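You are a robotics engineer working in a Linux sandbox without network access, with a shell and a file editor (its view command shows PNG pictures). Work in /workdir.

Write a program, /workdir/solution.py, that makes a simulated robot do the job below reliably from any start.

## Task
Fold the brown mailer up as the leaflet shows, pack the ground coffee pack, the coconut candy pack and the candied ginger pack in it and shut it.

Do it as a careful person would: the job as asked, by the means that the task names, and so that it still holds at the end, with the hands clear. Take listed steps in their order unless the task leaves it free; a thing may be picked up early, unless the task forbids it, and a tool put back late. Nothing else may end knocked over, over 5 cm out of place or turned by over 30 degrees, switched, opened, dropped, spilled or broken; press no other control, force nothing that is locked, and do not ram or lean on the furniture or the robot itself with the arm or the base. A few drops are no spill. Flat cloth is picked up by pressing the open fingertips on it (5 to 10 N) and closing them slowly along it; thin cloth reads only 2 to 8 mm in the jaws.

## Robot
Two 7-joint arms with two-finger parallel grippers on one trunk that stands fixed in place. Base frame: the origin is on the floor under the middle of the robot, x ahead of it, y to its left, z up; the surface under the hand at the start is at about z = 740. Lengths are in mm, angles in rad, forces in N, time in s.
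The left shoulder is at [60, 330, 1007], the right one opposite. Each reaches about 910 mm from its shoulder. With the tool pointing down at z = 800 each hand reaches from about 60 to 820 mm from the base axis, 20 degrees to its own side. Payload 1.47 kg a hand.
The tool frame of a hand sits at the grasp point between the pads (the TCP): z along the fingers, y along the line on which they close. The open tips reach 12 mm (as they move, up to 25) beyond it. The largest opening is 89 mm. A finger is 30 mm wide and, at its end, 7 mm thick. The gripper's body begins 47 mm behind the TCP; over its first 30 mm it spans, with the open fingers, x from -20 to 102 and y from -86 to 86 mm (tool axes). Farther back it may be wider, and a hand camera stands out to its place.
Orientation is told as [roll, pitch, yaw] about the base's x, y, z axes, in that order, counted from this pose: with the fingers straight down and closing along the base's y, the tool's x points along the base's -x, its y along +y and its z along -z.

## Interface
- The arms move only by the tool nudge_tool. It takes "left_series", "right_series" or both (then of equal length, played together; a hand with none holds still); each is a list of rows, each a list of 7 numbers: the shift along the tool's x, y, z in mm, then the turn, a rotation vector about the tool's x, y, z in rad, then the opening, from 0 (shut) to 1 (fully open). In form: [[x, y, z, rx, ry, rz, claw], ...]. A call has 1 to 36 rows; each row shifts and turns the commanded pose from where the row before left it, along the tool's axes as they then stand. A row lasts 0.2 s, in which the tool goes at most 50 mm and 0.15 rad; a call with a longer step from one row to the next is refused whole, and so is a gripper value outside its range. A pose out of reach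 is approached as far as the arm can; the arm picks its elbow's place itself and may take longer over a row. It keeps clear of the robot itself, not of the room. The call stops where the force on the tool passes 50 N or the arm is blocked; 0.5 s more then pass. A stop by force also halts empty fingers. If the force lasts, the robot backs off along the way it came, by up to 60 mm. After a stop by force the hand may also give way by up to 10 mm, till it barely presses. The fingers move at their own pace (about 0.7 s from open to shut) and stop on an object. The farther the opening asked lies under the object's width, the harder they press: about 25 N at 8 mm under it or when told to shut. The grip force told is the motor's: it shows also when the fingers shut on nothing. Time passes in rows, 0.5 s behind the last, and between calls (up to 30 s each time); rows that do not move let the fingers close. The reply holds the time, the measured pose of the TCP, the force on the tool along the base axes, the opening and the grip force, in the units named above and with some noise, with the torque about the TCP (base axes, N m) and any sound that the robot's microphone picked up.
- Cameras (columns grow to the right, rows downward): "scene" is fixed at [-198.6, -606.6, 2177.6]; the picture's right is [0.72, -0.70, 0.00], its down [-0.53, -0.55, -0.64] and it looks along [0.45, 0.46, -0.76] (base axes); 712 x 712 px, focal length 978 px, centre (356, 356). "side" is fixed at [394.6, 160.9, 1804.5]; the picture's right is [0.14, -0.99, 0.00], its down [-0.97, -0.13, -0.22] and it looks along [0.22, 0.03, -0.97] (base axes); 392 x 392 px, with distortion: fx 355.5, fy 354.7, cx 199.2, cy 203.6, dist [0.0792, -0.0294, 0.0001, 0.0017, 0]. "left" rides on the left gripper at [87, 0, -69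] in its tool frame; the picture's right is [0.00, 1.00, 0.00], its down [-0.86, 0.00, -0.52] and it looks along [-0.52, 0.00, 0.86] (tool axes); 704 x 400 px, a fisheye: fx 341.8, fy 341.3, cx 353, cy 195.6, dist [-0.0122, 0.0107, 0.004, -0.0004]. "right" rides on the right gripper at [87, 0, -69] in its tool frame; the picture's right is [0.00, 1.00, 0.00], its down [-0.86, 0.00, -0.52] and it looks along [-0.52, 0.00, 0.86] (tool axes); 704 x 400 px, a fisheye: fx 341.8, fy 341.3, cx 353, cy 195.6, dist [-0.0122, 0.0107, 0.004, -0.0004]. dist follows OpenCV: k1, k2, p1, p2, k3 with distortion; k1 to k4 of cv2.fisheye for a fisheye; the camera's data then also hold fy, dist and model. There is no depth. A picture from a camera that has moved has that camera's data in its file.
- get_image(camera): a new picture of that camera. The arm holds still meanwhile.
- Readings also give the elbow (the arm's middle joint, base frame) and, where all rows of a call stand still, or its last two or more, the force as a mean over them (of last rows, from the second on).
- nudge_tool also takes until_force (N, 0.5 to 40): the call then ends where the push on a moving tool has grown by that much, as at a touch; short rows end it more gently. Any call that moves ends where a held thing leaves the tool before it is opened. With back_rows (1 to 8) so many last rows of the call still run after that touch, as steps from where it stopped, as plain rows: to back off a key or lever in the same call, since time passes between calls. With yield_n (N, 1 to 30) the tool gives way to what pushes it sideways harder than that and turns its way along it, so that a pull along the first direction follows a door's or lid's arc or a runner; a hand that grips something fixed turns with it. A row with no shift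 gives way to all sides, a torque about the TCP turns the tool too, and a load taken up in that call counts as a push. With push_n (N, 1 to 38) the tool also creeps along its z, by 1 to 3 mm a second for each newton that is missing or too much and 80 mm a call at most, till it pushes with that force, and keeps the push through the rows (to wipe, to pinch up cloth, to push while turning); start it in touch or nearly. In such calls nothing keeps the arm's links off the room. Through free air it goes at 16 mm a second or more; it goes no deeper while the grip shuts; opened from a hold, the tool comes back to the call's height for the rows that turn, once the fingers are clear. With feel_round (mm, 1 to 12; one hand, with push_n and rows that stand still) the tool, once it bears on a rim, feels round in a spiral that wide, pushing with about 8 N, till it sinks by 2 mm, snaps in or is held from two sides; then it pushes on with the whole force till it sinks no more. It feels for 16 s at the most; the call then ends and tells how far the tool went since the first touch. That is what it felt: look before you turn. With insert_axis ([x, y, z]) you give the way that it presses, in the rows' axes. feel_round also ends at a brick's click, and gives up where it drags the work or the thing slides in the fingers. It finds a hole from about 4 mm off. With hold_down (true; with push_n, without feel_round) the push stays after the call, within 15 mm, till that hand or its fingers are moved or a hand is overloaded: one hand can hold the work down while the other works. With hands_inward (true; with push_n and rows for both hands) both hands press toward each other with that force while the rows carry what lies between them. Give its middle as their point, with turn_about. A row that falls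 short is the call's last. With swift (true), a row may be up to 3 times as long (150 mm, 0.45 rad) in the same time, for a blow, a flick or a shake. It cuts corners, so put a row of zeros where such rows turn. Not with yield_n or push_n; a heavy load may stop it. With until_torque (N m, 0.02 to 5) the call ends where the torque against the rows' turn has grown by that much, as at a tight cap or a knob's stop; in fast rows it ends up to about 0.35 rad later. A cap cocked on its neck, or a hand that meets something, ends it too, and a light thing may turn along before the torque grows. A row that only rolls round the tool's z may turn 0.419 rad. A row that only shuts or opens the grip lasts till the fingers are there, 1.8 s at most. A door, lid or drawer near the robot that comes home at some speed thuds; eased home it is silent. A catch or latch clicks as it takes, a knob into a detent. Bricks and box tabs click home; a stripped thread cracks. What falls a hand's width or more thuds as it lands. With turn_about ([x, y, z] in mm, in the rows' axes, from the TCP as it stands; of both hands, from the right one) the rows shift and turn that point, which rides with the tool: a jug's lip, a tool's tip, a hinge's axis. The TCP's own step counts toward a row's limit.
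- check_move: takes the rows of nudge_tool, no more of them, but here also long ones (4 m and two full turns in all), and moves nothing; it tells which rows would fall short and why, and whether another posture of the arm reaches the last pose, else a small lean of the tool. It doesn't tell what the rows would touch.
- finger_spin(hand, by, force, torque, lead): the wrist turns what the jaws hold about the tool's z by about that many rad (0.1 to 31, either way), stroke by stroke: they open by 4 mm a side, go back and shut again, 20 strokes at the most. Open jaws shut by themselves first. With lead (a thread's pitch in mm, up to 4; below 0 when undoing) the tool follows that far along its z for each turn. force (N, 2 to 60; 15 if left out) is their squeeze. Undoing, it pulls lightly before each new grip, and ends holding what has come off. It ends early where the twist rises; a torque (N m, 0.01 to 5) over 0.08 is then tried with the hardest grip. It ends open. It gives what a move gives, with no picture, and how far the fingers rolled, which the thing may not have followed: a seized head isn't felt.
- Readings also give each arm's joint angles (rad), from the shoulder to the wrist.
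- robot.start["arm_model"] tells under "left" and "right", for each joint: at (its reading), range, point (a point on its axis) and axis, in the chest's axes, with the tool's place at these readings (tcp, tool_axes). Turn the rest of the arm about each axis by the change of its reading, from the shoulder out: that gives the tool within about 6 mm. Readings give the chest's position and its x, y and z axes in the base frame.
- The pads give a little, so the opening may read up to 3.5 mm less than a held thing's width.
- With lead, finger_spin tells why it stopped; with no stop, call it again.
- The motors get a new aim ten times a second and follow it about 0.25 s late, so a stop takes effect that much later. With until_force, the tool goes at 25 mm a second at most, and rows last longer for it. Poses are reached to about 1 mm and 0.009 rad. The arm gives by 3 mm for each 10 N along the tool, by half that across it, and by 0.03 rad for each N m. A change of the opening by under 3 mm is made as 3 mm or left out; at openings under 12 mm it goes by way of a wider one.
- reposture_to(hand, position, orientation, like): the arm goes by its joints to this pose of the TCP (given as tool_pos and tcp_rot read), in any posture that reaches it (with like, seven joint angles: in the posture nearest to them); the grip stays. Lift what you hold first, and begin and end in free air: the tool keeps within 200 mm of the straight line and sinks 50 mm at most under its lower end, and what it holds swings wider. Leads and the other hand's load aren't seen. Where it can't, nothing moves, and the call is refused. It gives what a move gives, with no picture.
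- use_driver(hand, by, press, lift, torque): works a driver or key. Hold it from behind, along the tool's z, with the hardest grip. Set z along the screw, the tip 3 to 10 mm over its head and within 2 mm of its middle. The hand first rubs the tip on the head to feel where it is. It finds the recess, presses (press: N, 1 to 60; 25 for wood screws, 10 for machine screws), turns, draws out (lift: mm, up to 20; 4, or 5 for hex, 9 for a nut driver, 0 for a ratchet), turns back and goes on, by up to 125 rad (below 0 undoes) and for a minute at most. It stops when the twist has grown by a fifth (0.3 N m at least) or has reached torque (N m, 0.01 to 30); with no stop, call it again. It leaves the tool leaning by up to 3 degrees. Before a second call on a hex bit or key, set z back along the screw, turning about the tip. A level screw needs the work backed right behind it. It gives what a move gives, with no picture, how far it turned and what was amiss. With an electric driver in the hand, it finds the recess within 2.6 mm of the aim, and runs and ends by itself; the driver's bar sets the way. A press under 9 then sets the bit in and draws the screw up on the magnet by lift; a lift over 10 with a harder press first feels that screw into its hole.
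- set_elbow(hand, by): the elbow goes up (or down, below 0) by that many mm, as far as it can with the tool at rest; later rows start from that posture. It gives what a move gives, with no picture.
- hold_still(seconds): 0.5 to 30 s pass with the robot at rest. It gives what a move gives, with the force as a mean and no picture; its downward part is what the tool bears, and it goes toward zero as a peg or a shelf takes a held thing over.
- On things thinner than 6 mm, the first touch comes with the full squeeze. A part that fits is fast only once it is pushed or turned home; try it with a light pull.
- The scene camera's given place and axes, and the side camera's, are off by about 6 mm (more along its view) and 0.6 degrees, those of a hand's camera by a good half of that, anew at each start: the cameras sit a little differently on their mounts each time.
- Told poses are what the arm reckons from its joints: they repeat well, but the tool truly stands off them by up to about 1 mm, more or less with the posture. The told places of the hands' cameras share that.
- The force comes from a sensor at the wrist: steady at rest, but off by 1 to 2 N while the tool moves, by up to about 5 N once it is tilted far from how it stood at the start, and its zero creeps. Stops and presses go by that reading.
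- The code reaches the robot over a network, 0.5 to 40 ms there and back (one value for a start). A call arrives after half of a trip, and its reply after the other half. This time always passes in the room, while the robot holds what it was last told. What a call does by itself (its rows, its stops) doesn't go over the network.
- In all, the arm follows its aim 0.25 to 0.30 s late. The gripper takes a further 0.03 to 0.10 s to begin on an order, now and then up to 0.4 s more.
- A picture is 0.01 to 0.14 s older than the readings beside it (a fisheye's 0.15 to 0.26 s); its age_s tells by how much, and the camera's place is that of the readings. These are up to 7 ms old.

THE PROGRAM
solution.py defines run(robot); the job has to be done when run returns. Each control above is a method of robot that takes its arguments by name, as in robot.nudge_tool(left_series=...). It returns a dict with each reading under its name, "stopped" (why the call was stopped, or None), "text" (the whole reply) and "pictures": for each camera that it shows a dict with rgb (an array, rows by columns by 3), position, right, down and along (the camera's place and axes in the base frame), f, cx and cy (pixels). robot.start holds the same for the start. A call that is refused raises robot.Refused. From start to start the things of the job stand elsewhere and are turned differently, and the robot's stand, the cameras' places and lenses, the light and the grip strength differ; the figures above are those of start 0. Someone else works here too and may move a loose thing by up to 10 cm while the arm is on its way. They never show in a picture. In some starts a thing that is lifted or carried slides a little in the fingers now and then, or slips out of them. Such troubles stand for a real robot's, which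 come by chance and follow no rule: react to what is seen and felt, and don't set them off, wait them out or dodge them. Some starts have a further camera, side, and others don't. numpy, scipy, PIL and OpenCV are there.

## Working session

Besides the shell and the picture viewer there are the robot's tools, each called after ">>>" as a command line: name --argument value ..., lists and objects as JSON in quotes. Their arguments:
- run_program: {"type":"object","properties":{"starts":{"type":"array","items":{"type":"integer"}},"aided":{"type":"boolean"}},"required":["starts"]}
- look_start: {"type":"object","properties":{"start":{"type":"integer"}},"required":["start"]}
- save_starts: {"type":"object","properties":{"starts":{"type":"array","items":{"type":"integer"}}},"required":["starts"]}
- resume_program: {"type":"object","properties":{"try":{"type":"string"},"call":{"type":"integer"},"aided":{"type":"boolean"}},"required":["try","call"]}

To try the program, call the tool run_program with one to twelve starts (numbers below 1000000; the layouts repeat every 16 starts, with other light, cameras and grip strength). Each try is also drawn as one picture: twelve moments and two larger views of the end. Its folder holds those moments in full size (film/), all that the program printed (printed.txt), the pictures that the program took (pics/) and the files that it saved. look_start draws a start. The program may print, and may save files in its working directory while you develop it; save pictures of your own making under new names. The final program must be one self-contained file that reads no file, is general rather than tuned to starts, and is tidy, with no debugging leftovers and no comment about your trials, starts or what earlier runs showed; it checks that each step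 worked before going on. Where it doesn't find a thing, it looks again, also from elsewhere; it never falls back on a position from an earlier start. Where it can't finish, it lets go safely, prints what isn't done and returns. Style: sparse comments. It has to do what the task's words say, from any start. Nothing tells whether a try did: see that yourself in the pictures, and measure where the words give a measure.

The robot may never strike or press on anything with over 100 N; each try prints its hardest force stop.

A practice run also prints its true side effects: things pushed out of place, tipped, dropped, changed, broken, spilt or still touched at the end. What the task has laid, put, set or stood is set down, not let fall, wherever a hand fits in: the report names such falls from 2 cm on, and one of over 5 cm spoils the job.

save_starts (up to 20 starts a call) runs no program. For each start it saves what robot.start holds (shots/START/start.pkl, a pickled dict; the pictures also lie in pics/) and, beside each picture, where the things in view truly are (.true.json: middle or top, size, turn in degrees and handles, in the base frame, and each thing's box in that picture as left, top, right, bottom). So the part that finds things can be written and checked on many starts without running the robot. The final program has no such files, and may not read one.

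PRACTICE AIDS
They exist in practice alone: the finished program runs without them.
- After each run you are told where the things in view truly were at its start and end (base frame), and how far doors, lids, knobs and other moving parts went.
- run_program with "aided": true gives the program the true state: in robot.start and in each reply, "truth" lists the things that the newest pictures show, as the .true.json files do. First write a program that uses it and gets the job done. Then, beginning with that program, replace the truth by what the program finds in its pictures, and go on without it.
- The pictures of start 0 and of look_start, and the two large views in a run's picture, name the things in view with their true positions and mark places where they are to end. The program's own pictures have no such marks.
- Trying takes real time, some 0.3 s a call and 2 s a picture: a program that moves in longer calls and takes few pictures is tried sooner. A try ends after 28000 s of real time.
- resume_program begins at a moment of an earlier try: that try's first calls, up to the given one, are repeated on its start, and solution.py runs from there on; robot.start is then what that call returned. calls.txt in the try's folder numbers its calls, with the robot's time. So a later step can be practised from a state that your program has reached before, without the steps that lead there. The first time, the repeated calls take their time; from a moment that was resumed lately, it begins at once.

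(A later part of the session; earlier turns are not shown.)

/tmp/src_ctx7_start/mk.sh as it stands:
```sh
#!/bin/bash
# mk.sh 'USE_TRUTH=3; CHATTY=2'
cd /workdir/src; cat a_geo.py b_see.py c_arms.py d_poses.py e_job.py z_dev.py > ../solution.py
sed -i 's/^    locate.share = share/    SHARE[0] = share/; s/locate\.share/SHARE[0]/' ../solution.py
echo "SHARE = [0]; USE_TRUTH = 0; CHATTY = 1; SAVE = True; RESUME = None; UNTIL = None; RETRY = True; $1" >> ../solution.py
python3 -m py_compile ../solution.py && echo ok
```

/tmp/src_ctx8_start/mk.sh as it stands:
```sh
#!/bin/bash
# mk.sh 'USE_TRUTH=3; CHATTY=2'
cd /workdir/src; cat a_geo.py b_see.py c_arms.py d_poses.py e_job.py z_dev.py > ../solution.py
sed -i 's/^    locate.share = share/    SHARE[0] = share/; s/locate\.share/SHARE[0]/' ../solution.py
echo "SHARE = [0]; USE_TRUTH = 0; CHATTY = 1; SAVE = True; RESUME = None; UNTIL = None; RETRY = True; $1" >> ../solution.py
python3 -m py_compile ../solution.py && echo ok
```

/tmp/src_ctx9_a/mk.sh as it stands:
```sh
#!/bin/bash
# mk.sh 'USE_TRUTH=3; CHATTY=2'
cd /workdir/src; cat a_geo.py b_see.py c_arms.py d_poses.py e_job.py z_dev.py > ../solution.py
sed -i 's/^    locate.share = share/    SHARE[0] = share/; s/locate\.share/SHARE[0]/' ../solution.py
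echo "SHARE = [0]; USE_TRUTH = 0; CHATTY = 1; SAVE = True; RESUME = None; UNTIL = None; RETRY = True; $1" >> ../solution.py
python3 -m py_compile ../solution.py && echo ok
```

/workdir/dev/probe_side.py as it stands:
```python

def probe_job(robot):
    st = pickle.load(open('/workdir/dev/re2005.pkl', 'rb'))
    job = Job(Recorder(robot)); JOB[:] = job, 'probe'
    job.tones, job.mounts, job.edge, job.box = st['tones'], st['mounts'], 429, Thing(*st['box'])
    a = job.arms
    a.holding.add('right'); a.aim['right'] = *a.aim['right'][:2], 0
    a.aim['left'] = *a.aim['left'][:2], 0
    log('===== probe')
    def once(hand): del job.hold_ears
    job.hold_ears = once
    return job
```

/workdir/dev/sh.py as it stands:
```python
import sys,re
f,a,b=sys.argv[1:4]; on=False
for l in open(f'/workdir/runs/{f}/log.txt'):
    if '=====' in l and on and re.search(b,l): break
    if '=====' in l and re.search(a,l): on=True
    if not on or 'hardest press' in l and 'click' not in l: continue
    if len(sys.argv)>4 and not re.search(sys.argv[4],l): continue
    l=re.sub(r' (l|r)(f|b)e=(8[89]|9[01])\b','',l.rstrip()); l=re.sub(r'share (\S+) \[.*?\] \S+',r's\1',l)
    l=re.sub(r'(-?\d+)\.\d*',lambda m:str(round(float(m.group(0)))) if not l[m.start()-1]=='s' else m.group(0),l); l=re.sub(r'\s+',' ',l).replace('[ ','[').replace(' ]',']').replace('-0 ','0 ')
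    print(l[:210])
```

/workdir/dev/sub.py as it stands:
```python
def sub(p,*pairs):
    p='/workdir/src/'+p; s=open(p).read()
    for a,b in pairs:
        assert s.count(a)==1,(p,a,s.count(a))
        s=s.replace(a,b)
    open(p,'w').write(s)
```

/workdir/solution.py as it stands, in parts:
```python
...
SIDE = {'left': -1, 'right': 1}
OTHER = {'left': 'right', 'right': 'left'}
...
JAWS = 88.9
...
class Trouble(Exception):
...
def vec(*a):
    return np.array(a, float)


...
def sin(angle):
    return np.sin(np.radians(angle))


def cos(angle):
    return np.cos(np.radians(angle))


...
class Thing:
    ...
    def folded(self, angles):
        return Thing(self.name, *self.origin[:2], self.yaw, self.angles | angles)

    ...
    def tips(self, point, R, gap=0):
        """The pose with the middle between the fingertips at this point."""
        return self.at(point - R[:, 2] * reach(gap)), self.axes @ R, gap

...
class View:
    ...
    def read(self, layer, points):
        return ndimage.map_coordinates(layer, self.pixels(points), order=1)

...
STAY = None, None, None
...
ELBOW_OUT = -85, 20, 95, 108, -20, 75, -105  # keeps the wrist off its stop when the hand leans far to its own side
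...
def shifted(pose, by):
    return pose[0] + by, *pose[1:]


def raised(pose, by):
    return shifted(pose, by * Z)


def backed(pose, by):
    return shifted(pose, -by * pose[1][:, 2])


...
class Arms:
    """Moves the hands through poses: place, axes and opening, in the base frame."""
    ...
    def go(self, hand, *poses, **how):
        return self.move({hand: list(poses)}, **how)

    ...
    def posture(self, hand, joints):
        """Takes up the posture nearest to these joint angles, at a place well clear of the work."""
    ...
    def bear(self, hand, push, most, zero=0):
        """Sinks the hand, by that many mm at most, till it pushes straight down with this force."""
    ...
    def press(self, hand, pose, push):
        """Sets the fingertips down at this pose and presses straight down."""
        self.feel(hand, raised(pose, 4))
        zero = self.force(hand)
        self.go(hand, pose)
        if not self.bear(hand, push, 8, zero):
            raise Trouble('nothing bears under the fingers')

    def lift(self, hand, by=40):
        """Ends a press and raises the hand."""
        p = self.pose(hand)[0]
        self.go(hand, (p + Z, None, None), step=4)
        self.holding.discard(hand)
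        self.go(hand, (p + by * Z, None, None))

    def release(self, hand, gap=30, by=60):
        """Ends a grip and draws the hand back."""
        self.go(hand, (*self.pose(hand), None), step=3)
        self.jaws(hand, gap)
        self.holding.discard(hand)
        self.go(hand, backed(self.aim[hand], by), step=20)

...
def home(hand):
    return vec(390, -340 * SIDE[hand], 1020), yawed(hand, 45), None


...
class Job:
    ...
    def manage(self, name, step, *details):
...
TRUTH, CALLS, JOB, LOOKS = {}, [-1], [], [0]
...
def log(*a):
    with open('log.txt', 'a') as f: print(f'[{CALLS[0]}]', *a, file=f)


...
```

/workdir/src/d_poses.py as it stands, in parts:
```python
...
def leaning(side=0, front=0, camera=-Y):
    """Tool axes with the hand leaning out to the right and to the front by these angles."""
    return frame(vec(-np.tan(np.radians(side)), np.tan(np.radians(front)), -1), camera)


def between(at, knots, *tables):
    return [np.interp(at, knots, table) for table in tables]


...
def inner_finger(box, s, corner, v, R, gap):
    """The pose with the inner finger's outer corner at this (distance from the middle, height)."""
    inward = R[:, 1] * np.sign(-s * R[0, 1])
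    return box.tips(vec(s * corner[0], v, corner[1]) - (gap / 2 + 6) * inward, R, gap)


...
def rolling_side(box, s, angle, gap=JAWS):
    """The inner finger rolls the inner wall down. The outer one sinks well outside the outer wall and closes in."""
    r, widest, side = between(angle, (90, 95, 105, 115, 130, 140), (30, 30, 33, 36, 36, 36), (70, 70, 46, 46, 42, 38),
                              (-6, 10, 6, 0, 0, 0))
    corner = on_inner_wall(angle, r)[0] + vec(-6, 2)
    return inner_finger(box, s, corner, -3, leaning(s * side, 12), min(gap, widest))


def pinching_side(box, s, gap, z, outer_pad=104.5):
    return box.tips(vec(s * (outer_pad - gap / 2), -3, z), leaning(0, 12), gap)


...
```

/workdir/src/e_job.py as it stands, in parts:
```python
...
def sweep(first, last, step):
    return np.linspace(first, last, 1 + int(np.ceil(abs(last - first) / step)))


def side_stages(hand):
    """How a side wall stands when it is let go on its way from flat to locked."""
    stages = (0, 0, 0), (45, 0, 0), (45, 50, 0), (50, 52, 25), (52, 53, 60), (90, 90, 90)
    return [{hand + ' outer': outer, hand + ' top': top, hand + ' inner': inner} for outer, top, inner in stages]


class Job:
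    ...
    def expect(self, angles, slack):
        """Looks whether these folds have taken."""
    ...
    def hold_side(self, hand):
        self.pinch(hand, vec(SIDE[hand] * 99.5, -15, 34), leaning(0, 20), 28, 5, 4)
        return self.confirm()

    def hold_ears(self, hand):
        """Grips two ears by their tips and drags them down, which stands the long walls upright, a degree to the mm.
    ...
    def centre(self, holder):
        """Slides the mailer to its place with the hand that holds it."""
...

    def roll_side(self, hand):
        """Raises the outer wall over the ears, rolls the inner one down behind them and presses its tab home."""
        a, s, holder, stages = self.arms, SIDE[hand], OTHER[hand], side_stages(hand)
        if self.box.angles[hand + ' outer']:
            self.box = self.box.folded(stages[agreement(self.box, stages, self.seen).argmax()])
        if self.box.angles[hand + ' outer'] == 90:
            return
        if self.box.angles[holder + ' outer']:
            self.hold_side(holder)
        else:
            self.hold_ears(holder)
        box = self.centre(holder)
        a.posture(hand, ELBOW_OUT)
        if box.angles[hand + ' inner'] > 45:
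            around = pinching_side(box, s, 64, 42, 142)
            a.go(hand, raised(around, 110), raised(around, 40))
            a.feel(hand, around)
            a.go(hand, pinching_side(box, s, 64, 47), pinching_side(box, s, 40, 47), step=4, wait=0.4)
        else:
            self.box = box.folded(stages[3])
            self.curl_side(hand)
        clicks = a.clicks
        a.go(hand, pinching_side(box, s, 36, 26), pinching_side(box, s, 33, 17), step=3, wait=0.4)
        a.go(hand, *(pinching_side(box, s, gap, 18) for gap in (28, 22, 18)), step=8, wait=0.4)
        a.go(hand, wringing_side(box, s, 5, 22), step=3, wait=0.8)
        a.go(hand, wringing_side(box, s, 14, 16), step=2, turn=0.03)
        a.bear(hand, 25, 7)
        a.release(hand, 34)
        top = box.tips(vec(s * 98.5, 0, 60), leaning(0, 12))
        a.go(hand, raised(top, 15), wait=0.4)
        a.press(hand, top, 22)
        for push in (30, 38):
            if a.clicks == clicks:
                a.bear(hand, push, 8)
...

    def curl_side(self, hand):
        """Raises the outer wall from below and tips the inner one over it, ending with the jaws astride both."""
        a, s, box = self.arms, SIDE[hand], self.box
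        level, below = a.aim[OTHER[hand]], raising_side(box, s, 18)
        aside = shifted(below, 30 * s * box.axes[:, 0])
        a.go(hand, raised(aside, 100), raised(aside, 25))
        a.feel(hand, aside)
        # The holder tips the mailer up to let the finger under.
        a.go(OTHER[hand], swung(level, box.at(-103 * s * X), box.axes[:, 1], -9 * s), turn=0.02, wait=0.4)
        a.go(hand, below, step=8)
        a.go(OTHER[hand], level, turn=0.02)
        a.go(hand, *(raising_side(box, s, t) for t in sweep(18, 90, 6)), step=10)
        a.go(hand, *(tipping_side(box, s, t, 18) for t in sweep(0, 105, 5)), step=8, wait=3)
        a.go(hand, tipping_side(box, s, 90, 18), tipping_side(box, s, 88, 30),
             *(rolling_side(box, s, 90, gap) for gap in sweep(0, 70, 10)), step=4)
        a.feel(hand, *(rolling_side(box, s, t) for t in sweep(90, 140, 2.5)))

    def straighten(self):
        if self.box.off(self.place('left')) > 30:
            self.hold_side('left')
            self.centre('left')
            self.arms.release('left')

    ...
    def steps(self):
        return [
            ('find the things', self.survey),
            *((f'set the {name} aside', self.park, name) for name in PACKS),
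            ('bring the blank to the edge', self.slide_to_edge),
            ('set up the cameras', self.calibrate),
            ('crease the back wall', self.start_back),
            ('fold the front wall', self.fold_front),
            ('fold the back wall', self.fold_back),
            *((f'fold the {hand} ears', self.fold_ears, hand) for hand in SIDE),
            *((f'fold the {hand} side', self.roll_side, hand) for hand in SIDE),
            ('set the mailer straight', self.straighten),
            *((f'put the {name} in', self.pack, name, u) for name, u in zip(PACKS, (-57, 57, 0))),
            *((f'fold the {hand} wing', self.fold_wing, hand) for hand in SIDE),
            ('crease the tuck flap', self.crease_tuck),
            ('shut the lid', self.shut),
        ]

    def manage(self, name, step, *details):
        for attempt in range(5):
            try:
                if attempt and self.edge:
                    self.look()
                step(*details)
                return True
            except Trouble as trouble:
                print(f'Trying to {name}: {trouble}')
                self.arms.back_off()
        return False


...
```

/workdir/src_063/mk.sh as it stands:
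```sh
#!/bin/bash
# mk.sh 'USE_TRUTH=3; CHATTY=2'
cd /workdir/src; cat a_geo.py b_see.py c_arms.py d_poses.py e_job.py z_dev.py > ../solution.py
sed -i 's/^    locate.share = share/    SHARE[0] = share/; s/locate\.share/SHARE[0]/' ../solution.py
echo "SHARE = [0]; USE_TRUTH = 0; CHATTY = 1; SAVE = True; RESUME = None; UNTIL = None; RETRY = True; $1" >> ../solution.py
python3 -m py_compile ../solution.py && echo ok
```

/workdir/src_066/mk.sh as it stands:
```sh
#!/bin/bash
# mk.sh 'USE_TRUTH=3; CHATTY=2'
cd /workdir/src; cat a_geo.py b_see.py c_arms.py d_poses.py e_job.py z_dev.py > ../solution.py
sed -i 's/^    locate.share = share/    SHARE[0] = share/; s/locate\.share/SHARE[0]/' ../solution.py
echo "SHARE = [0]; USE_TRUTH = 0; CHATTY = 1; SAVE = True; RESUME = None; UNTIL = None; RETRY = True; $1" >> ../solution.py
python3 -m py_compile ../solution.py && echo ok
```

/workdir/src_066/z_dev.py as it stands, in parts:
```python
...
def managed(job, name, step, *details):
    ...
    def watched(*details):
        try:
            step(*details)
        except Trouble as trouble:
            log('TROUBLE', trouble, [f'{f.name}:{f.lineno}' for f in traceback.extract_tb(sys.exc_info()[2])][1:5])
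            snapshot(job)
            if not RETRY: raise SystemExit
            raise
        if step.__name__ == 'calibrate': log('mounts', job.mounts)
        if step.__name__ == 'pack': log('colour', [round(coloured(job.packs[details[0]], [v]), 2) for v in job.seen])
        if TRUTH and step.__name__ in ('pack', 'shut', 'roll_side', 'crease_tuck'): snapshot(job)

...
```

```bash
cd /workdir && cat > dev/faults.py <<'E'

FAULTS = []
_feel, _wringing = Arms.feel, wringing_side
def feel(self, hand, *poses):
    if len(poses) > 10 and FAULTS[:1] == ['drag']:
        FAULTS.pop(0); log('FAULT drag')
        p = self.aim[hand]; u = SIDE[hand] * JOB[0].box.axes[:, 0]
        self.go(hand, shifted(p, -12 * u), step=4); self.go(hand, p, step=4)
    _feel(self, hand, *poses)
    if len(poses) > 10:
        self.go(hand, STAY, step=3)
        if FAULTS[:1] == ['roll']: raise Trouble(FAULTS.pop(0))
def wringing_side(box, s, lean, z):
    if lean > 10 and FAULTS[:1] == ['wring']: raise Trouble(FAULTS.pop(0))
    return _wringing(box, s, lean, z)
Arms.feel = feel
_agreement = agreement
def agreement(box, folds, views):
    out = _agreement(box, folds, views)
    if len(folds) < 10: log('  stages', (out - out.max()).round())
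    return out
E
src/mk.sh "USE_TRUTH=0; CHATTY=2; RETRY=True" && cat dev/probe_side.py dev/faults.py - >> solution.py <<'E'

def run(robot):
    job = probe_job(robot)
    FAULTS[:] = 'roll', 'wring'
    if not job.manage('fold left', job.roll_side, 'left'): return
    FAULTS[:] = 'drag', 'wring'
    job.manage('fold right', job.roll_side, 'right')
E
```

```text
ok
```

>>> resume_program --try "066_start2005" --call 347 --aided true

```text
start 2005: the program ran to its end; ended at 1075 s after 355 calls; force stops 0; side effects: none; picture: runs/072_start2005/film.png
truly, at the start (base frame, mm): brown mailer middle [612.0, 123.0, 741.0], turned 13.0 degrees; ground coffee pack middle [626.0, 475.0, 751.0], turned -90.0 degrees; brown mailer inside top [611.0, 127.0, 743.0], turned 13.0 degrees; coconut candy pack middle [710.0, -220.0, 751.0], turned 70.0 degrees; candied ginger pack middle [638.0, -69.0, 751.0], turned -73.0 degrees; brown mailer tuck flap middle [561.0, 345.0, 741.0], turned to -0.0 degrees (shut 90.0, open 0.0); brown mailer left lid wing middle [469.0, 249.0, 741.0], turned to 0.0 degrees (shut 90.0, open 0.0); brown mailer lid middle [577.0, 274.0, 741.0], turned to -0.0 degrees (shut 90.0, open 0.0); brown mailer left back ear middle [476.0, 170.0, 741.0], turned to 0.0 degrees (shut 90.0, open 0.0); brown mailer back wall middle [594.0, 200.0, 741.0], turned to -0.0 degrees (shut 90.0, open 0.0); brown mailer right lid wing middle [685.0, 300.0, 741.0], turned to 0.0 degrees (shut 90.0, open 0.0); brown mailer left front ear middle [510.0, 21.0, 741.0], turned to -0.0 degrees (shut 90.0, open 0.0); brown mailer left inner wall middle [428.0, 81.0, 741.0], turned to -0.0 degrees (shut 90.0, open 0.0); brown mailer left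 wall top middle [456.0, 87.0, 741.0], turned to -0.0 degrees (shut 90.0, open 0.0); brown mailer left outer wall middle [486.0, 94.0, 741.0], turned to -0.0 degrees (shut 90.0, open 0.0); brown mailer right back ear middle [714.0, 226.0, 741.0], turned to 0.0 degrees (shut 90.0, open 0.0)
truly, at the end (base frame, mm): brown mailer middle [543.0, -50.0, 741.0], turned -92.0 degrees; ground coffee pack middle [499.0, 460.0, 751.0], turned -90.0 degrees; brown mailer inside top [547.0, -50.0, 743.0], turned -92.0 degrees; coconut candy pack middle [499.0, -419.0, 751.0], turned 70.0 degrees; candied ginger pack middle [600.0, -419.0, 751.0], turned -73.0 degrees; brown mailer tuck flap middle [618.0, -52.0, 916.0], turned to 0.1 degrees (shut 90.0, open 0.0); brown mailer right lid wing middle [605.0, -163.0, 844.0], turned to 1.2 degrees (shut 90.0, open 0.0); brown mailer left lid wing middle [612.0, 59.0, 844.0], turned to -1.1 degrees (shut 90.0, open 0.0); brown mailer lid middle [608.0, -52.0, 844.0], turned to 0.5 degrees (shut 90.0, open 0.0); brown mailer left inner wall middle [547.0, 100.0, 800.0], turned to 14.7 degrees (shut 90.0, open 0.0); brown mailer left front ear middle [513.0, 52.0, 770.0], turned to 86.9 degrees (shut 90.0, open 0.0); brown mailer right front ear middle [507.0, -150.0, 770.0], turned to 88.0 degrees (shut 90.0, open 0.0); brown mailer left wall top middle [547.0, 100.0, 771.0], turned to 47.2 degrees (shut 90.0, open 0.0); brown mailer left back ear middle [579.0, 50.0, 769.0], turned to 88.1 degrees (shut 90.0, open 0.0); brown mailer right back ear middle [573.0, -152.0, 769.0], turned to 86.6 degrees (shut 90.0, open 0.0); brown mailer left outer wall middle [547.0, 77.0, 755.0], turned to 29.6 degrees (shut 90.0, open 0.0)
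truly, parts that move: brown mailer tuck flap turns from 90 (shut) to 0 (open) degrees: -0 at the start, -0 to 0.1 on the way, 0.1 at the end; brown mailer left lid wing turns from 90 (shut) to 0 (open) degrees: 0 at the start, -1.2 to 0.1 on the way, -1.1 at the end; brown mailer lid turns from 90 (shut) to 0 (open) degrees: -0 at the start, -0 to 0.6 on the way, 0.5 at the end; brown mailer left back ear turns from 90 (shut) to 0 (open) degrees: 0 at the start, 0 to 96.3 on the way, 88.1 at the end; brown mailer back wall turns from 90 (shut) to 0 (open) degrees: -0 at the start, -0 to 92.7 on the way, 82 at the end; brown mailer right lid wing turns from 90 (shut) to 0 (open) degrees: 0 at the start, 0 to 1.4 on the way, 1.2 at the end; brown mailer left front ear turns from 90 (shut) to 0 (open) degrees: -0 at the start, -0 to 96.1 on the way, 86.9 at the end; brown mailer left inner wall turns from 90 (shut) to 0 (open) degrees: -0 at the start, -0 to 36.8 on the way, 14.7 at the end
Trying to fold left: roll
Trying to fold left: something is in the way
Trying to fold left: wring
Trying to fold left: nothing bears under the fingers
Trying to fold left: nothing bears under the fingers
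```

```bash
cd /workdir && r=$(ls runs | tail -1); python3 dev/sh.py $r probe zzz | grep -v "reposture\|:1166\|:1169\|centre\|pinch:\|press:" | sed 's/ [lr][fb]e=[0-9]*//g; s/ \[(.cof.*//; s/ t=[0-9]*//' | cut -c1-150
```

```text
[2] ===== probe
[2] ===== fold left edge 429 clicks 0
[14] curl_side:1171 l:[-111 -3 96] F[0 -1 -1] w0 r:[98 3 17] F[0 -1 1] w3 | [539, -48, 743] -90 0 lo=87 lt=6 li=6
[18] curl_side:1172 l:[-77 -3 57] F[0 -1 2] w0 r:[98 4 17] F[1 0 0] w3 | [537, -49, 742] -90 0 lo=90 lt=90 li=8
[21] curl_side:1173 l:[-101 -4 64] F[1 -1 0] w70 r:[98 4 17] F[0 0 0] w3 | [538, -48, 742] -90 0 lo=84 lt=90 li=7
[22] curl_side:1175 l:[-91 -4 31] F[2 0 1] w39 r:[98 3 17] F[-2 -1 0] w3
[25] curl_side:1175 l:[-91 -4 31] F[2 0 0] w39 r:[98 3 17] F[-2 -1 0] w3 | [538, -48, 742] -90 0 lo=89 lt=98 li=36
[25] TROUBLE roll ['roll_side:1139', 'curl_side:1175', 'feel:1493']
[28] truth [538 -48] -90 f=90 b=90 lo=89 lt=98 li=36
[42] look1 mailer x2 s0.93 f=90 b=84 lo=55 lt=48 li=24 ERR [1 0] 0 TRUE f=82 b=82 lo=52 lt=57 li=18 tilt 0
[42] stages [-1131 -1566 -884 0 -99 -328]
[65] hold_ears:1019 r:[100 4 18] F[0 0 1] w3 | [539, -48, 742] -90 0 f=90 b=89 li=18
[68] look2 mailer x1 s0.90 f=90 b=90 lo=48 lt=54 li=26 ERR [1 -4] 0 TRUE f=90 b=89 li=18 tilt 0
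[80] curl_side:1171 l:[-110 -3 96] F[0 -1 -1] w0 r:[97 4 18] F[0 0 0] w3 | [539, -48, 742] -91 0 lo=51 lt=57 li=18
[84] curl_side:1172 l:[-76 -2 60] F[-2 -3 8] w0 r:[97 4 18] F[1 -1 2] w3 | [539, -48, 741] -91 0 lo=61 lt=79 li=37
[87] curl_side:1173 l:[-102 -3 63] F[0 -1 -1] w70 r:[97 4 18] F[0 0 0] w3 | [539, -48, 742] -91 0 lo=32 lt=66 li=21
[88] stop: stopped in row 8 (left hand): the force on the tool changed by as much as was asked; the c
[88] curl_side:1175 l:[-102 -2 48] F[-4 -2 4] w53 r:[100 4 18] F[3 0 0] w3
[88] TROUBLE something is in the way ['roll_side:1139', 'curl_side:1175', 'feel:1490', 'feel:525']
[91] truth [540 -52] -91 f=90 b=89 lo=26 lt=103 li=23
[105] look3 mailer x2 s0.89 f=90 b=84 lo=43 lt=48 li=27 ERR [0 0] 0 TRUE f=82 b=82 lo=39 lt=60 li=19 tilt 0
[105] stages [-979 -1185 -456 0 -149 -362]
[129] hold_ears:1019 r:[100 3 17] F[0 0 0] w3 | [539, -49, 742] -91 0 f=90 b=89 li=19
[132] look4 mailer x1 s0.89 f=90 b=90 lo=36 lt=56 li=26 ERR [2 -4] 0 TRUE f=90 b=89 li=19 tilt 0
[144] curl_side:1171 l:[-109 -3 97] F[0 -1 -1] w0 r:[97 2 17] F[0 0 0] w3 | [540, -49, 742] -91 0 lt=60 li=19
[148] curl_side:1172 l:[-76 -3 56] F[0 -1 -1] w0 r:[97 2 17] F[0 0 0] w3 | [540, -49, 742] -91 0 lo=38 lt=60 li=19
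[151] curl_side:1173 l:[-100 -3 63] F[0 -1 -1] w70 r:[97 2 17] F[0 0 0] w3 | [540, -49, 742] -91 0 lo=30 lt=49 li=16
[152] curl_side:1175 l:[-90 -3 31] F[0 -1 0] w37 r:[97 2 17] F[0 0 0] w3
[155] curl_side:1175 l:[-90 -3 31] F[0 -1 0] w37 r:[97 2 17] F[0 0 0] w3 | [540, -49, 742] -91 0 lo=30 lt=48 li=16
[158] roll_side:1141 l:[-87 -3 18] F[0 -1 -1] w33 r:[97 2 17] F[0 0 0] w3 | [540, -50, 742] -91 0 lo=26 lt=49 li=16
[161] roll_side:1142 l:[-94 -3 18] F[0 -1 -1] w18 r:[97 2 17] F[0 0 0] w3 | [540, -49, 742] -91 0 lo=27 lt=46 li=15
[164] roll_side:1143 l:[-100 -3 23] F[-3 -1 0] w4 r:[99 3 17] F[3 0 0] w3 | [540, -51, 744] -91 2 lo=28 lt=46 li=15
[164] TROUBLE wring ['roll_side:1144', 'wringing_side:1495']
[167] truth [540 -51] -91 f=90 b=89 lo=28 lt=46 li=15
[181] look5 mailer x2 s0.87 f=90 b=84 lo=33 lt=47 li=13 ERR [0 0] 0 TRUE f=82 b=82 lo=30 lt=47 li=15 tilt 0
[181] stages [-770 -521 0 -276 -300 -247]
[204] hold_ears:1019 r:[100 5 18] F[1 -1 2] w3 | [541, -49, 742] -91 0 f=90 b=89
[207] look6 mailer x1 s0.91 f=90 b=90 lo=27 lt=63 ERR [2 -2] 0 TRUE f=90 b=89 tilt 0
[219] curl_side:1171 l:[-112 -3 94] F[0 -1 -1] w0 r:[98 4 18] F[0 0 0] w3 | [541, -50, 742] -92 0 lo=41 lt=60 li=18
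[223] curl_side:1172 l:[-79 -3 54] F[0 -1 -1] w0 r:[98 4 18] F[0 0 1] w3 | [541, -50, 742] -91 0 lo=38 lt=60 li=19
[226] curl_side:1173 l:[-103 -3 61] F[0 -1 -1] w70 r:[98 4 18] F[0 0 1] w3 | [541, -49, 742] -92 0 lo=29 lt=47 li=16
[227] curl_side:1175 l:[-92 -4 28] F[0 -1 -1] w37 r:[98 4 18] F[0 0 0] w3
[230] curl_side:1175 l:[-92 -4 28] F[0 -1 -1] w37 r:[98 4 18] F[0 0 0] w3 | [541, -50, 742] -91 0 lo=30 lt=47 li=16
[233] roll_side:1141 l:[-89 -4 15] F[0 -1 -1] w33 r:[98 4 18] F[0 0 0] w3 | [541, -49, 742] -92 0 lo=25 lt=48 li=16
[236] roll_side:1142 l:[-97 -4 16] F[0 -1 -1] w18 r:[98 4 18] F[0 0 0] w3 | [541, -49, 742] -91 0 lo=26 lt=45 li=15
[239] roll_side:1143 l:[-102 -4 22] F[-1 -1 1] w4 r:[98 4 18] F[3 0 1] w3 | [541, -50, 744] -91 1 lo=28 lt=46 li=15
[242] roll_side:1144 l:[-106 -3 17] F[-4 -3 4] w9 r:[99 5 18] F[3 0 0] w3 | [541, -51, 742] -92 0 lo=30 lt=47 li=15
[257] truth [541 -50] -91 f=90 b=89 lo=30 lt=47 li=15
[271] look7 mailer x2 s0.88 f=90 b=84 lo=33 lt=47 li=14 ERR [1 0] 0 TRUE f=82 b=82 lo=30 lt=47 li=15 tilt 0
[271] stages [-745 -499 0 -246 -271 -216]
[294] hold_ears:1019 r:[100 4 17] F[0 0 1] w3 | [543, -50, 742] -92 0 f=90 b=89
[297] look8 mailer x1 s0.89 f=90 b=90 lo=26 lt=63 ERR [1 -2] 0 TRUE f=90 b=89 tilt 0
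[309] curl_side:1171 l:[-110 -2 96] F[0 -1 -1] w0 r:[98 2 17] F[0 0 0] w3 | [543, -50, 742] -92 0 lt=60 li=18
[313] curl_side:1172 l:[-77 -3 55] F[0 -1 -1] w0 r:[98 2 17] F[0 0 0] w3 | [543, -50, 742] -92 0 lo=37 lt=60 li=19
[316] curl_side:1173 l:[-101 -3 63] F[0 -1 -1] w70 r:[98 2 17] F[0 0 0] w3 | [543, -50, 742] -92 0 lo=30 lt=48 li=16
[317] curl_side:1175 l:[-90 -2 30] F[0 -1 -1] w37 r:[98 2 17] F[0 0 0] w3
[320] curl_side:1175 l:[-90 -2 30] F[0 -1 -1] w37 r:[98 2 17] F[0 0 0] w3 | [543, -50, 742] -92 0 lo=30 lt=48 li=16
[323] roll_side:1141 l:[-88 -3 17] F[0 -1 -1] w33 r:[98 2 17] F[0 0 0] w3 | [543, -50, 742] -92 0 lo=25 lt=49 li=16
[326] roll_side:1142 l:[-95 -2 18] F[0 -1 -1] w18 r:[98 2 17] F[0 0 0] w3 | [543, -50, 742] -92 0 lo=26 lt=46 li=15
[329] roll_side:1143 l:[-100 -2 23] F[-2 -1 0] w4 r:[100 2 17] F[3 0 1] w3 | [543, -51, 744] -92 1 lo=28 lt=46 li=15
[332] roll_side:1144 l:[-104 -2 19] F[-4 -2 4] w9 r:[100 2 17] F[4 1 1] w3 | [544, -53, 742] -92 0 lo=30 lt=47 li=15
[347] truth [543 -50] -92 f=90 b=89 lo=30 lt=47 li=15
```

```bash
cd /workdir && python3 - <<'E'
import sys; sys.path.insert(0,'dev')
from sub import sub
sub('d_poses.py', ('''def pinching_side(box, s, gap, z, outer_pad=104.5):
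    return box.tips(vec(s * (outer_pad - gap / 2), -3, z), leaning(0, 12), gap)
''','''def catching_side(box, s, part):
    """The open jaws lean outward: the outer fingertip stands the outer wall up, then the inner one comes down."""
    u, z, side, gap = between(part, (0, 0.1, 0.2, 0.3, 0.65, 0.85, 1), (146, 135, 120, 106, 106, 107, 109),
                              (16, 30, 43, 47, 47, 46, 44), (45, 45, 48, 50, 50, 25, 6), (88, 88, 88, 88, 50, 44, 46))
    return inner_finger(box, s, vec(u, z) + (gap + 6) * vec(-cos(side), sin(side)), -3, leaning(s * side, 12), gap)


def pinching_side(box, s, gap, z):
    return box.tips(vec(s * (104.5 - gap / 2), -3, z), leaning(0, 12), gap)
'''))
sub('e_job.py', ('''(45, 50, 0), (50, 52, 25), (52, 53, 60)''','''(30, 50, 15), (50, 52, 20), (52, 53, 60)'''),
('''        if box.angles[hand + ' inner'] > 45:
            around = pinching_side(box, s, 64, 42, 142)
            a.go(hand, raised(around, 110), raised(around, 40))
            a.feel(hand, around)
            a.go(hand, pinching_side(box, s, 64, 47), pinching_side(box, s, 40, 47), step=4, wait=0.4)
        else:
            self.box = box.folded(stages[3])
            self.curl_side(hand)
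''','''        self.box = box.folded(stages[3])
        if box.angles[hand + ' top']:
            self.catch_side(hand)
        else:
            self.curl_side(hand)
        a.feel(hand, *(rolling_side(box, s, t) for t in sweep(105, 140, 2.5)))
'''),
('''        a.feel(hand, *(rolling_side(box, s, t) for t in sweep(90, 140, 2.5)))
''','''        a.feel(hand, *(rolling_side(box, s, t) for t in sweep(90, 105, 2.5)))

    def catch_side(self, hand):
        """Gets the jaws astride a side that has been curled and has sprung back."""
        a, way = self.arms, [catching_side(self.box, SIDE[hand], part) for part in sweep(0, 1, 0.04)]
        a.go(hand, backed(way[0], 140), backed(way[0], 80))
        a.feel(hand, way[0])
        a.go(hand, *way, step=5, turn=0.05)
'''))
E
sed -i 's/if len(poses) > 10 and FAULTS/if len(poses) == 7 and FAULTS/' dev/faults.py
src/mk.sh "USE_TRUTH=0; CHATTY=2; RETRY=True" && cat dev/probe_side.py dev/faults.py - >> solution.py <<'E'

_go = Arms.go
def go(self, hand, *poses, **how):
    if how.get('turn') != 0.05 or len(poses) < 20: return _go(self, hand, *poses, **how)
    for i, j in ((0, 9), (9, 17), (17, 22), (22, 30)): _go(self, hand, *poses[i:j], **how)
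Arms.go = go

def run(robot):
    job = probe_job(robot)
    FAULTS[:] = 'roll', 'wring'
    if not job.manage('fold left', job.roll_side, 'left'): return
    FAULTS[:] = 'drag', 'roll'
    job.manage('fold right', job.roll_side, 'right')
E
sed -i 's/for attempt in range(5)/for attempt in range(3)/' solution.py
```

```text
ok
```

>>> resume_program --try "066_start2005" --call 347 --aided true

```text
start 2005: the program ran to its end; ended at 922 s after 258 calls; force stops 0; side effects: none; picture: runs/073_start2005/film.png
truly, at the start (base frame, mm): brown mailer middle [612.0, 123.0, 741.0], turned 13.0 degrees; ground coffee pack middle [626.0, 475.0, 751.0], turned -90.0 degrees; brown mailer inside top [611.0, 127.0, 743.0], turned 13.0 degrees; coconut candy pack middle [710.0, -220.0, 751.0], turned 70.0 degrees; candied ginger pack middle [638.0, -69.0, 751.0], turned -73.0 degrees; brown mailer tuck flap middle [561.0, 345.0, 741.0], turned to -0.0 degrees (shut 90.0, open 0.0); brown mailer left lid wing middle [469.0, 249.0, 741.0], turned to 0.0 degrees (shut 90.0, open 0.0); brown mailer lid middle [577.0, 274.0, 741.0], turned to -0.0 degrees (shut 90.0, open 0.0); brown mailer left back ear middle [476.0, 170.0, 741.0], turned to 0.0 degrees (shut 90.0, open 0.0); brown mailer back wall middle [594.0, 200.0, 741.0], turned to -0.0 degrees (shut 90.0, open 0.0); brown mailer right lid wing middle [685.0, 300.0, 741.0], turned to 0.0 degrees (shut 90.0, open 0.0); brown mailer left front ear middle [510.0, 21.0, 741.0], turned to -0.0 degrees (shut 90.0, open 0.0); brown mailer left inner wall middle [428.0, 81.0, 741.0], turned to -0.0 degrees (shut 90.0, open 0.0); brown mailer left wall top middle [456.0, 87.0, 741.0], turned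 to -0.0 degrees (shut 90.0, open 0.0); brown mailer left outer wall middle [486.0, 94.0, 741.0], turned to -0.0 degrees (shut 90.0, open 0.0); brown mailer right back ear middle [714.0, 226.0, 741.0], turned to 0.0 degrees (shut 90.0, open 0.0)
truly, at the end (base frame, mm): brown mailer middle [531.0, 2.0, 742.0], turned -91.0 degrees; ground coffee pack middle [499.0, 460.0, 751.0], turned -90.0 degrees; brown mailer inside top [535.0, 2.0, 743.0], turned -91.0 degrees; coconut candy pack middle [499.0, -419.0, 751.0], turned 70.0 degrees; candied ginger pack middle [600.0, -419.0, 751.0], turned -73.0 degrees; brown mailer right lid wing middle [582.0, -110.0, 845.0], turned to 1.3 degrees (shut 90.0, open 0.0); brown mailer left lid wing middle [585.0, 112.0, 845.0], turned to -1.1 degrees (shut 90.0, open 0.0); brown mailer right wall top middle [530.0, -98.0, 794.0], turned to 94.9 degrees (shut 90.0, open 0.0); brown mailer left wall top middle [532.0, 102.0, 795.0], turned to 82.6 degrees (shut 90.0, open 0.0); brown mailer tuck flap middle [584.0, 1.0, 917.0], turned to 0.1 degrees (shut 90.0, open 0.0); brown mailer right front ear middle [500.0, -98.0, 767.0], turned to 89.4 degrees (shut 90.0, open 0.0); brown mailer left front ear middle [503.0, 102.0, 767.0], turned to 89.4 degrees (shut 90.0, open 0.0); brown mailer right outer wall middle [530.0, -102.0, 768.0], turned to 89.5 degrees (shut 90.0, open 0.0); brown mailer left outer wall middle [533.0, 105.0, 768.0], turned to 89.5 degrees (shut 90.0, open 0.0); brown mailer right inner wall middle [530.0, -94.0, 768.0], turned to 84.3 degrees (shut 90.0, open 0.0); brown mailer left inner wall middle [532.0, 98.0, 770.0], turned to 96.6 degrees (shut 90.0, open 0.0)
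truly, parts that move: brown mailer tuck flap turns from 90 (shut) to 0 (open) degrees: -0 at the start, -0 to 0.1 on the way, 0.1 at the end; brown mailer left lid wing turns from 90 (shut) to 0 (open) degrees: 0 at the start, -1.2 to 0.1 on the way, -1.1 at the end; brown mailer lid turns from 90 (shut) to 0 (open) degrees: -0 at the start, -0 to 0.6 on the way, 0.5 at the end; brown mailer left back ear turns from 90 (shut) to 0 (open) degrees: 0 at the start, 0 to 90 on the way, 89.4 at the end; brown mailer back wall turns from 90 (shut) to 0 (open) degrees: -0 at the start, -0 to 92.7 on the way, 89.3 at the end; brown mailer right lid wing turns from 90 (shut) to 0 (open) degrees: 0 at the start, 0 to 1.4 on the way, 1.3 at the end; brown mailer left front ear turns from 90 (shut) to 0 (open) degrees: -0 at the start, -0 to 90 on the way, 89.4 at the end; brown mailer left inner wall turns from 90 (shut) to 0 (open) degrees: -0 at the start, -0 to 110.8 on the way, 96.6 at the end
Trying to fold left: roll
Trying to fold left: wring
Trying to fold right: roll
```

```bash
cd /workdir && r=$(ls runs | tail -1); python3 dev/sh.py $r probe zzz | grep -v "reposture\|centre\|pinch:\|press:\|hold_ears\|x1 s" | sed -E 's/ [lr][fb]e=[0-9]*//g; s/ \[\(.cof.*//; s/ t=[0-9]*//; s/ r:\[(9.|10.) .{1,2} (1.|20)\] F\[[^]]*\] w3//; s/ l:\[-(9.|10.) -1. 3.\] F\[[^]]*\] w10//; s/\| \[[^]]*\]/|/' | cut -c1-130
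```

```text
[2] ===== probe
[2] ===== fold left edge 429 clicks 0
[6] curl_side:1171 l:[-240 -36 9] F[0 -1 -1] w0
[10] curl_side:1174 l:[-210 -36 10] F[0 -1 0] w0 | -90 9 f=90 b=90 ro=8
[14] curl_side:1176 l:[-111 -3 96] F[0 -1 -1] w0 | -90 1 lo=87 lt=6 li=6
[18] curl_side:1177 l:[-77 -3 56] F[1 -1 1] w0 | -90 0 lo=90 lt=92 li=8
[21] curl_side:1178 l:[-101 -3 64] F[1 -1 0] w70 | -90 0 lo=81 lt=92 li=7
[22] curl_side:1180 l:[-87 -3 47] F[0 -1 0] w46
[23] roll_side:1144 l:[-91 -4 30] F[2 0 1] w37
[26] roll_side:1144 l:[-91 -4 30] F[2 -1 1] w37 | -90 0 lo=88 lt=98 li=38
[26] TROUBLE roll ['roll_side:1144', 'feel:1505']
[29] truth [537 -47] -90 f=90 b=90 lo=88 lt=98 li=38
[43] look1 mailer x2 s0.92 f=90 b=84 lo=54 lt=50 li=22 ERR [0 0] 0 TRUE f=82 b=82 lo=52 lt=57 li=18 tilt 0
[43] stages [-1041 -1500 -860 0 -8 -232]
[74] catch_side:1186 l:[-114 -3 48] F[1 -1 -1] w88
[77] catch_side:1187 l:[-79 -3 80] F[-2 -1 -2] w86 | -90 1 lo=90 lt=57 li=18
[80] catch_side:1187 l:[-89 -2 67] F[-2 -1 -1] w52 | -90 1 lo=90 lt=57 li=18
[83] catch_side:1187 l:[-87 -3 55] F[-2 -1 -1] w44 | -90 0 lo=90 lt=66 li=19
[86] catch_side:1187 l:[-85 -3 47] F[0 -1 0] w44 | -90 0 lo=90 lt=83 li=24
[87] roll_side:1144 l:[-90 -2 32] F[0 -1 2] w36
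[90] roll_side:1144 l:[-90 -3 31] F[0 -1 2] w36 | -90 0 lo=90 lt=99 li=35
[91] stop: stopped in row 7 (left hand): the held thing left the tool; the commanded pose is now the
[95] roll_side:1146 l:[-90 -2 18] F[-4 -1 1] w32 | -90 0 lo=90 lt=99 li=50
[98] roll_side:1147 l:[-96 -2 19] F[-3 -1 0] w21 | -90 0 lo=89 lt=87 li=76
[101] roll_side:1148 l:[-101 -2 24] F[-5 -1 2] w10 | -90 1 lo=90 lt=70 li=110
[101] TROUBLE wring ['roll_side:1149', 'wringing_side:1507']
[104] truth [538 -50] -90 f=89 b=88 lo=90 lt=70 li=110
[118] look3 mailer x2 s0.85 f=90 b=89 lo=89 lt=52 li=20 ERR [0 0] 0 TRUE f=89 b=88 lo=90 lt=80 li=99 tilt 0
[118] stages [-1729 -2585 -1825 -1392 -841 0]
[121] truth [538 -48] -90 f=89 b=88 lo=90 lt=80 li=99
[121] ===== fold right edge 429 clicks 0
[124] note: ['heard: click']
[145] curl_side:1171 r:[240 -35 10] F[0 0 0] w0
[149] curl_side:1174 r:[210 -35 10] F[0 0 0] w0 | -90 8 f=89 b=88 lo=90 lt=80 li=100
[153] curl_side:1176 r:[109 -2 96] F[1 0 0] w0 | -90 0 lo=90 lt=81 li=100 ro=86 rt=6 ri=6
[157] curl_side:1177 r:[76 -3 57] F[2 0 3] w0 | -89 0 lo=90 lt=81 li=100 ro=90 rt=89 ri=8
[160] curl_side:1178 r:[100 -2 64] F[0 0 1] w70 | -89 0 lo=90 lt=81 li=100 ro=82 rt=90 ri=7
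[160] FAULT drag
[163] curl_side:1180 r:[88 -3 64] F[0 0 1] w70 | -89 0 lo=90 lt=81 li=100 ro=90 rt=83 ri=7
[166] curl_side:1180 r:[101 -3 64] F[0 0 1] w70 | -89 0 lo=90 lt=81 li=100 ro=78 rt=94 ri=8
[167] curl_side:1180 r:[86 -3 46] F[0 0 2] w44
[168] roll_side:1144 r:[90 -2 30] F[-2 -1 1] w38
[171] roll_side:1144 r:[90 -2 30] F[-2 -1 1] w38 | -89 0 lo=90 lt=81 li=100 ro=88 rt=91 ri=47
[171] TROUBLE roll ['roll_side:1144', 'feel:1505']
[174] truth [538 0] -89 f=89 b=88 lo=90 lt=81 li=100 ro=88 rt=91 ri=47
[188] look6 mailer x2 s0.91 f=90 b=90 lo=87 lt=90 li=90 ro=53 rt=55 ri=20 ERR [1 -1] 0 TRUE f=89 lo=90 lt=81 li=98 ro=51 rt=53 ri=
[188] stages [-1034 -1635 -903 -37 0 -153]
[201] catch_side:1186 r:[116 -4 47] F[1 -1 0] w88
[204] catch_side:1187 r:[79 -3 80] F[2 -1 0] w86 | -90 1 lo=90 lt=82 li=98 ro=90 rt=53 ri=23
[207] catch_side:1187 r:[90 -3 66] F[1 0 0] w51 | -90 0 lo=90 lt=82 li=98 ro=89 rt=53 ri=23
[210] catch_side:1187 r:[88 -3 56] F[1 0 1] w45 | -90 0 lo=90 lt=82 li=98 ro=87 rt=62 ri=25
[213] catch_side:1187 r:[86 -4 46] F[1 -1 1] w45 | -90 0 lo=90 lt=82 li=98 ro=86 rt=80 ri=32
[214] roll_side:1144 r:[91 -4 30] F[0 0 2] w39
[217] roll_side:1144 r:[91 -4 30] F[-1 0 1] w39 | -90 0 lo=90 lt=82 li=98 ro=88 rt=95 ri=42
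[220] roll_side:1146 r:[89 -2 18] F[1 0 3] w33 | -90 0 lo=90 lt=82 li=98 ro=90 rt=99 ri=48
[223] roll_side:1147 r:[96 -4 18] F[1 0 1] w20 | -90 0 lo=90 lt=82 li=98 ro=89 rt=84 ri=82
[226] roll_side:1148 r:[100 -3 23] F[3 0 3] w10 | -90 1 lo=90 lt=82 li=98 ro=90 rt=71 ri=109
[227] note: ['heard: click']
[229] roll_side:1149 r:[103 -2 18] F[4 -1 7] w16 | -90 0 lo=90 lt=82 li=98 ro=90 rt=81 ri=100
[255] look8 mailer x2 s0.90 f=90 b=90 lo=88 lt=90 li=90 ro=88 rt=90 ri=90 ERR [1 0] 0 TRUE f=89 b=89 lo=90 lt=83 li=97 ro=90 rt=95
[255] bend right outer 90 want 90 true 90 age 0
[258] truth [531 2] -91 f=89 b=89 lo=90 lt=83 li=97 ro=90 rt=95 ri=84
```

```bash
cd /workdir && python3 - <<'E'
import re
p='/workdir/src/e_job.py'; s=open(p).read()
i=s.index('    def roll_side(self, hand):'); j=s.index('    def curl_side(self, hand):')
s=s[:i]+'''    def fold_side(self, hand):
        """Raises the outer wall over the ears, rolls the inner one down behind them and presses its tab home."""
        a, holder, stages = self.arms, OTHER[hand], side_stages(hand)
        if self.box.angles[hand + ' outer']:
            self.box = self.box.folded(stages[agreement(self.box, stages, self.seen).argmax()])
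        if self.box.angles[holder + ' outer']:
            self.hold_side(holder)
        else:
            self.hold_ears(holder)
        box = self.centre(holder)
        a.posture(hand, ELBOW_OUT)
        clicks, caught = a.clicks, box.angles[hand + ' outer'] == 90
        if not caught:
            self.box = box.folded(stages[3])
            if box.angles[hand + ' top']:
                self.catch_side(hand)
            else:
                self.curl_side(hand)
            self.wring_side(hand)
        top = box.tips(vec(SIDE[hand] * 98.5, 0, 60), leaning(0, 12))
        a.go(hand, raised(top, 60 if caught else 15), wait=0.4)
        a.press(hand, top, 22)
        for push in (30, 38):
            if a.clicks == clicks:
                a.bear(hand, push, 8)
        a.lift(hand, 30)
        if a.clicks == clicks and not caught:
            raise Trouble('the tab did not click')
        self.box = box.folded(stages[-1])
        a.release(holder)
        self.expect({hand + ' outer': 90}, 15)

'''+s[j:]
s=s.replace('''    def straighten(self):''','''    def wring_side(self, hand):
        """Rolls the inner wall down between the jaws and works its tab into the slot."""
        a, s, box = self.arms, SIDE[hand], self.box
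        a.feel(hand, *(rolling_side(box, s, t) for t in sweep(105, 140, 2.5)))
        a.go(hand, pinching_side(box, s, 36, 26), pinching_side(box, s, 33, 17), step=3, wait=0.4)
        a.go(hand, *(pinching_side(box, s, gap, 18) for gap in (28, 22, 18)), step=8, wait=0.4)
        a.go(hand, wringing_side(box, s, 5, 22), step=3, wait=0.8)
        a.go(hand, wringing_side(box, s, 14, 16), step=2, turn=0.03)
        a.bear(hand, 25, 7)
        a.release(hand, 34)

    def straighten(self):''').replace('self.roll_side','self.fold_side')
open(p,'w').write(s)
E
sed -i "s/'roll_side'/'fold_side'/" src/z_dev.py
cat >> dev/faults.py <<'E'
_pinching, _rolling = pinching_side, rolling_side
def pinching_side(box, s, gap, z):
    if gap < 30 and FAULTS[:1] == ['pinch']: raise Trouble(FAULTS.pop(0))
    return _pinching(box, s, gap, z)
def rolling_side(box, s, angle, gap=JAWS):
    if angle > 90 and FAULTS[:1] == ['open']: raise Trouble(FAULTS.pop(0))
    return _rolling(box, s, angle, gap)
def wringing_side(box, s, lean, z):
    if lean > 10 and FAULTS[:1] == ['wring'] or FAULTS[:1] == ['late']: raise Trouble(FAULTS.pop(0))
    return _wringing(box, s, lean, z)
E
src/mk.sh "USE_TRUTH=0; CHATTY=1; RETRY=True" && cat dev/probe_side.py dev/faults.py - >> solution.py <<'E'

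def run(robot):
    job = probe_job(robot)
    FAULTS[:] = 'open', 'late', 'wring'
    if not job.manage('fold left', job.fold_side, 'left'): return
    FAULTS[:] = 'open', 'pinch', 'late'
    job.manage('fold right', job.fold_side, 'right')
E
```

```text
ok
```

>>> resume_program --try "066_start2005" --call 347 --aided true

```text
start 2005: the program ran to its end; ended at 1203 s after 384 calls; force stops 0; side effects: none; picture: runs/074_start2005/film.png
truly, at the start (base frame, mm): brown mailer middle [612.0, 123.0, 741.0], turned 13.0 degrees; ground coffee pack middle [626.0, 475.0, 751.0], turned -90.0 degrees; brown mailer inside top [611.0, 127.0, 743.0], turned 13.0 degrees; coconut candy pack middle [710.0, -220.0, 751.0], turned 70.0 degrees; candied ginger pack middle [638.0, -69.0, 751.0], turned -73.0 degrees; brown mailer tuck flap middle [561.0, 345.0, 741.0], turned to -0.0 degrees (shut 90.0, open 0.0); brown mailer left lid wing middle [469.0, 249.0, 741.0], turned to 0.0 degrees (shut 90.0, open 0.0); brown mailer lid middle [577.0, 274.0, 741.0], turned to -0.0 degrees (shut 90.0, open 0.0); brown mailer left back ear middle [476.0, 170.0, 741.0], turned to 0.0 degrees (shut 90.0, open 0.0); brown mailer back wall middle [594.0, 200.0, 741.0], turned to -0.0 degrees (shut 90.0, open 0.0); brown mailer right lid wing middle [685.0, 300.0, 741.0], turned to 0.0 degrees (shut 90.0, open 0.0); brown mailer left front ear middle [510.0, 21.0, 741.0], turned to -0.0 degrees (shut 90.0, open 0.0); brown mailer left inner wall middle [428.0, 81.0, 741.0], turned to -0.0 degrees (shut 90.0, open 0.0); brown mailer left wall top middle [456.0, 87.0, 741.0], turned to -0.0 degrees (shut 90.0, open 0.0); brown mailer left outer wall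 middle [486.0, 94.0, 741.0], turned to -0.0 degrees (shut 90.0, open 0.0); brown mailer right back ear middle [714.0, 226.0, 741.0], turned to 0.0 degrees (shut 90.0, open 0.0)
truly, at the end (base frame, mm): brown mailer middle [532.0, -5.0, 742.0], turned -90.0 degrees; ground coffee pack middle [499.0, 460.0, 751.0], turned -90.0 degrees; brown mailer inside top [536.0, -5.0, 743.0], turned -90.0 degrees; coconut candy pack middle [499.0, -419.0, 751.0], turned 70.0 degrees; candied ginger pack middle [600.0, -419.0, 751.0], turned -73.0 degrees; brown mailer right lid wing middle [582.0, -116.0, 845.0], turned to 1.2 degrees (shut 90.0, open 0.0); brown mailer left lid wing middle [584.0, 106.0, 845.0], turned to -1.1 degrees (shut 90.0, open 0.0); brown mailer right wall top middle [532.0, -105.0, 794.0], turned to 94.9 degrees (shut 90.0, open 0.0); brown mailer left wall top middle [533.0, 95.0, 794.0], turned to 91.3 degrees (shut 90.0, open 0.0); brown mailer tuck flap middle [582.0, -5.0, 917.0], turned to 0.1 degrees (shut 90.0, open 0.0); brown mailer right front ear middle [503.0, -105.0, 766.0], turned to 89.4 degrees (shut 90.0, open 0.0); brown mailer left front ear middle [504.0, 95.0, 766.0], turned to 89.4 degrees (shut 90.0, open 0.0); brown mailer right outer wall middle [532.0, -108.0, 768.0], turned to 89.5 degrees (shut 90.0, open 0.0); brown mailer left outer wall middle [533.0, 99.0, 768.0], turned to 89.5 degrees (shut 90.0, open 0.0); brown mailer right inner wall middle [532.0, -101.0, 768.0], turned to 84.3 degrees (shut 90.0, open 0.0); brown mailer left inner wall middle [533.0, 91.0, 769.0], turned to 87.9 degrees (shut 90.0, open 0.0)
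truly, parts that move: brown mailer tuck flap turns from 90 (shut) to 0 (open) degrees: -0 at the start, -0 to 0.1 on the way, 0.1 at the end; brown mailer left lid wing turns from 90 (shut) to 0 (open) degrees: 0 at the start, -1.2 to 0.1 on the way, -1.1 at the end; brown mailer lid turns from 90 (shut) to 0 (open) degrees: -0 at the start, -0 to 0.6 on the way, 0.4 at the end; brown mailer left back ear turns from 90 (shut) to 0 (open) degrees: 0 at the start, 0 to 90 on the way, 89.4 at the end; brown mailer back wall turns from 90 (shut) to 0 (open) degrees: -0 at the start, -0 to 92.7 on the way, 90.4 at the end; brown mailer right lid wing turns from 90 (shut) to 0 (open) degrees: 0 at the start, 0 to 1.4 on the way, 1.2 at the end; brown mailer left front ear turns from 90 (shut) to 0 (open) degrees: -0 at the start, -0 to 90 on the way, 89.4 at the end; brown mailer left inner wall turns from 90 (shut) to 0 (open) degrees: -0 at the start, -0 to 109.6 on the way, 87.9 at the end
Trying to fold left: open
Trying to fold left: late
Trying to fold left: wring
Trying to fold right: open
Trying to fold right: pinch
Trying to fold right: late
```

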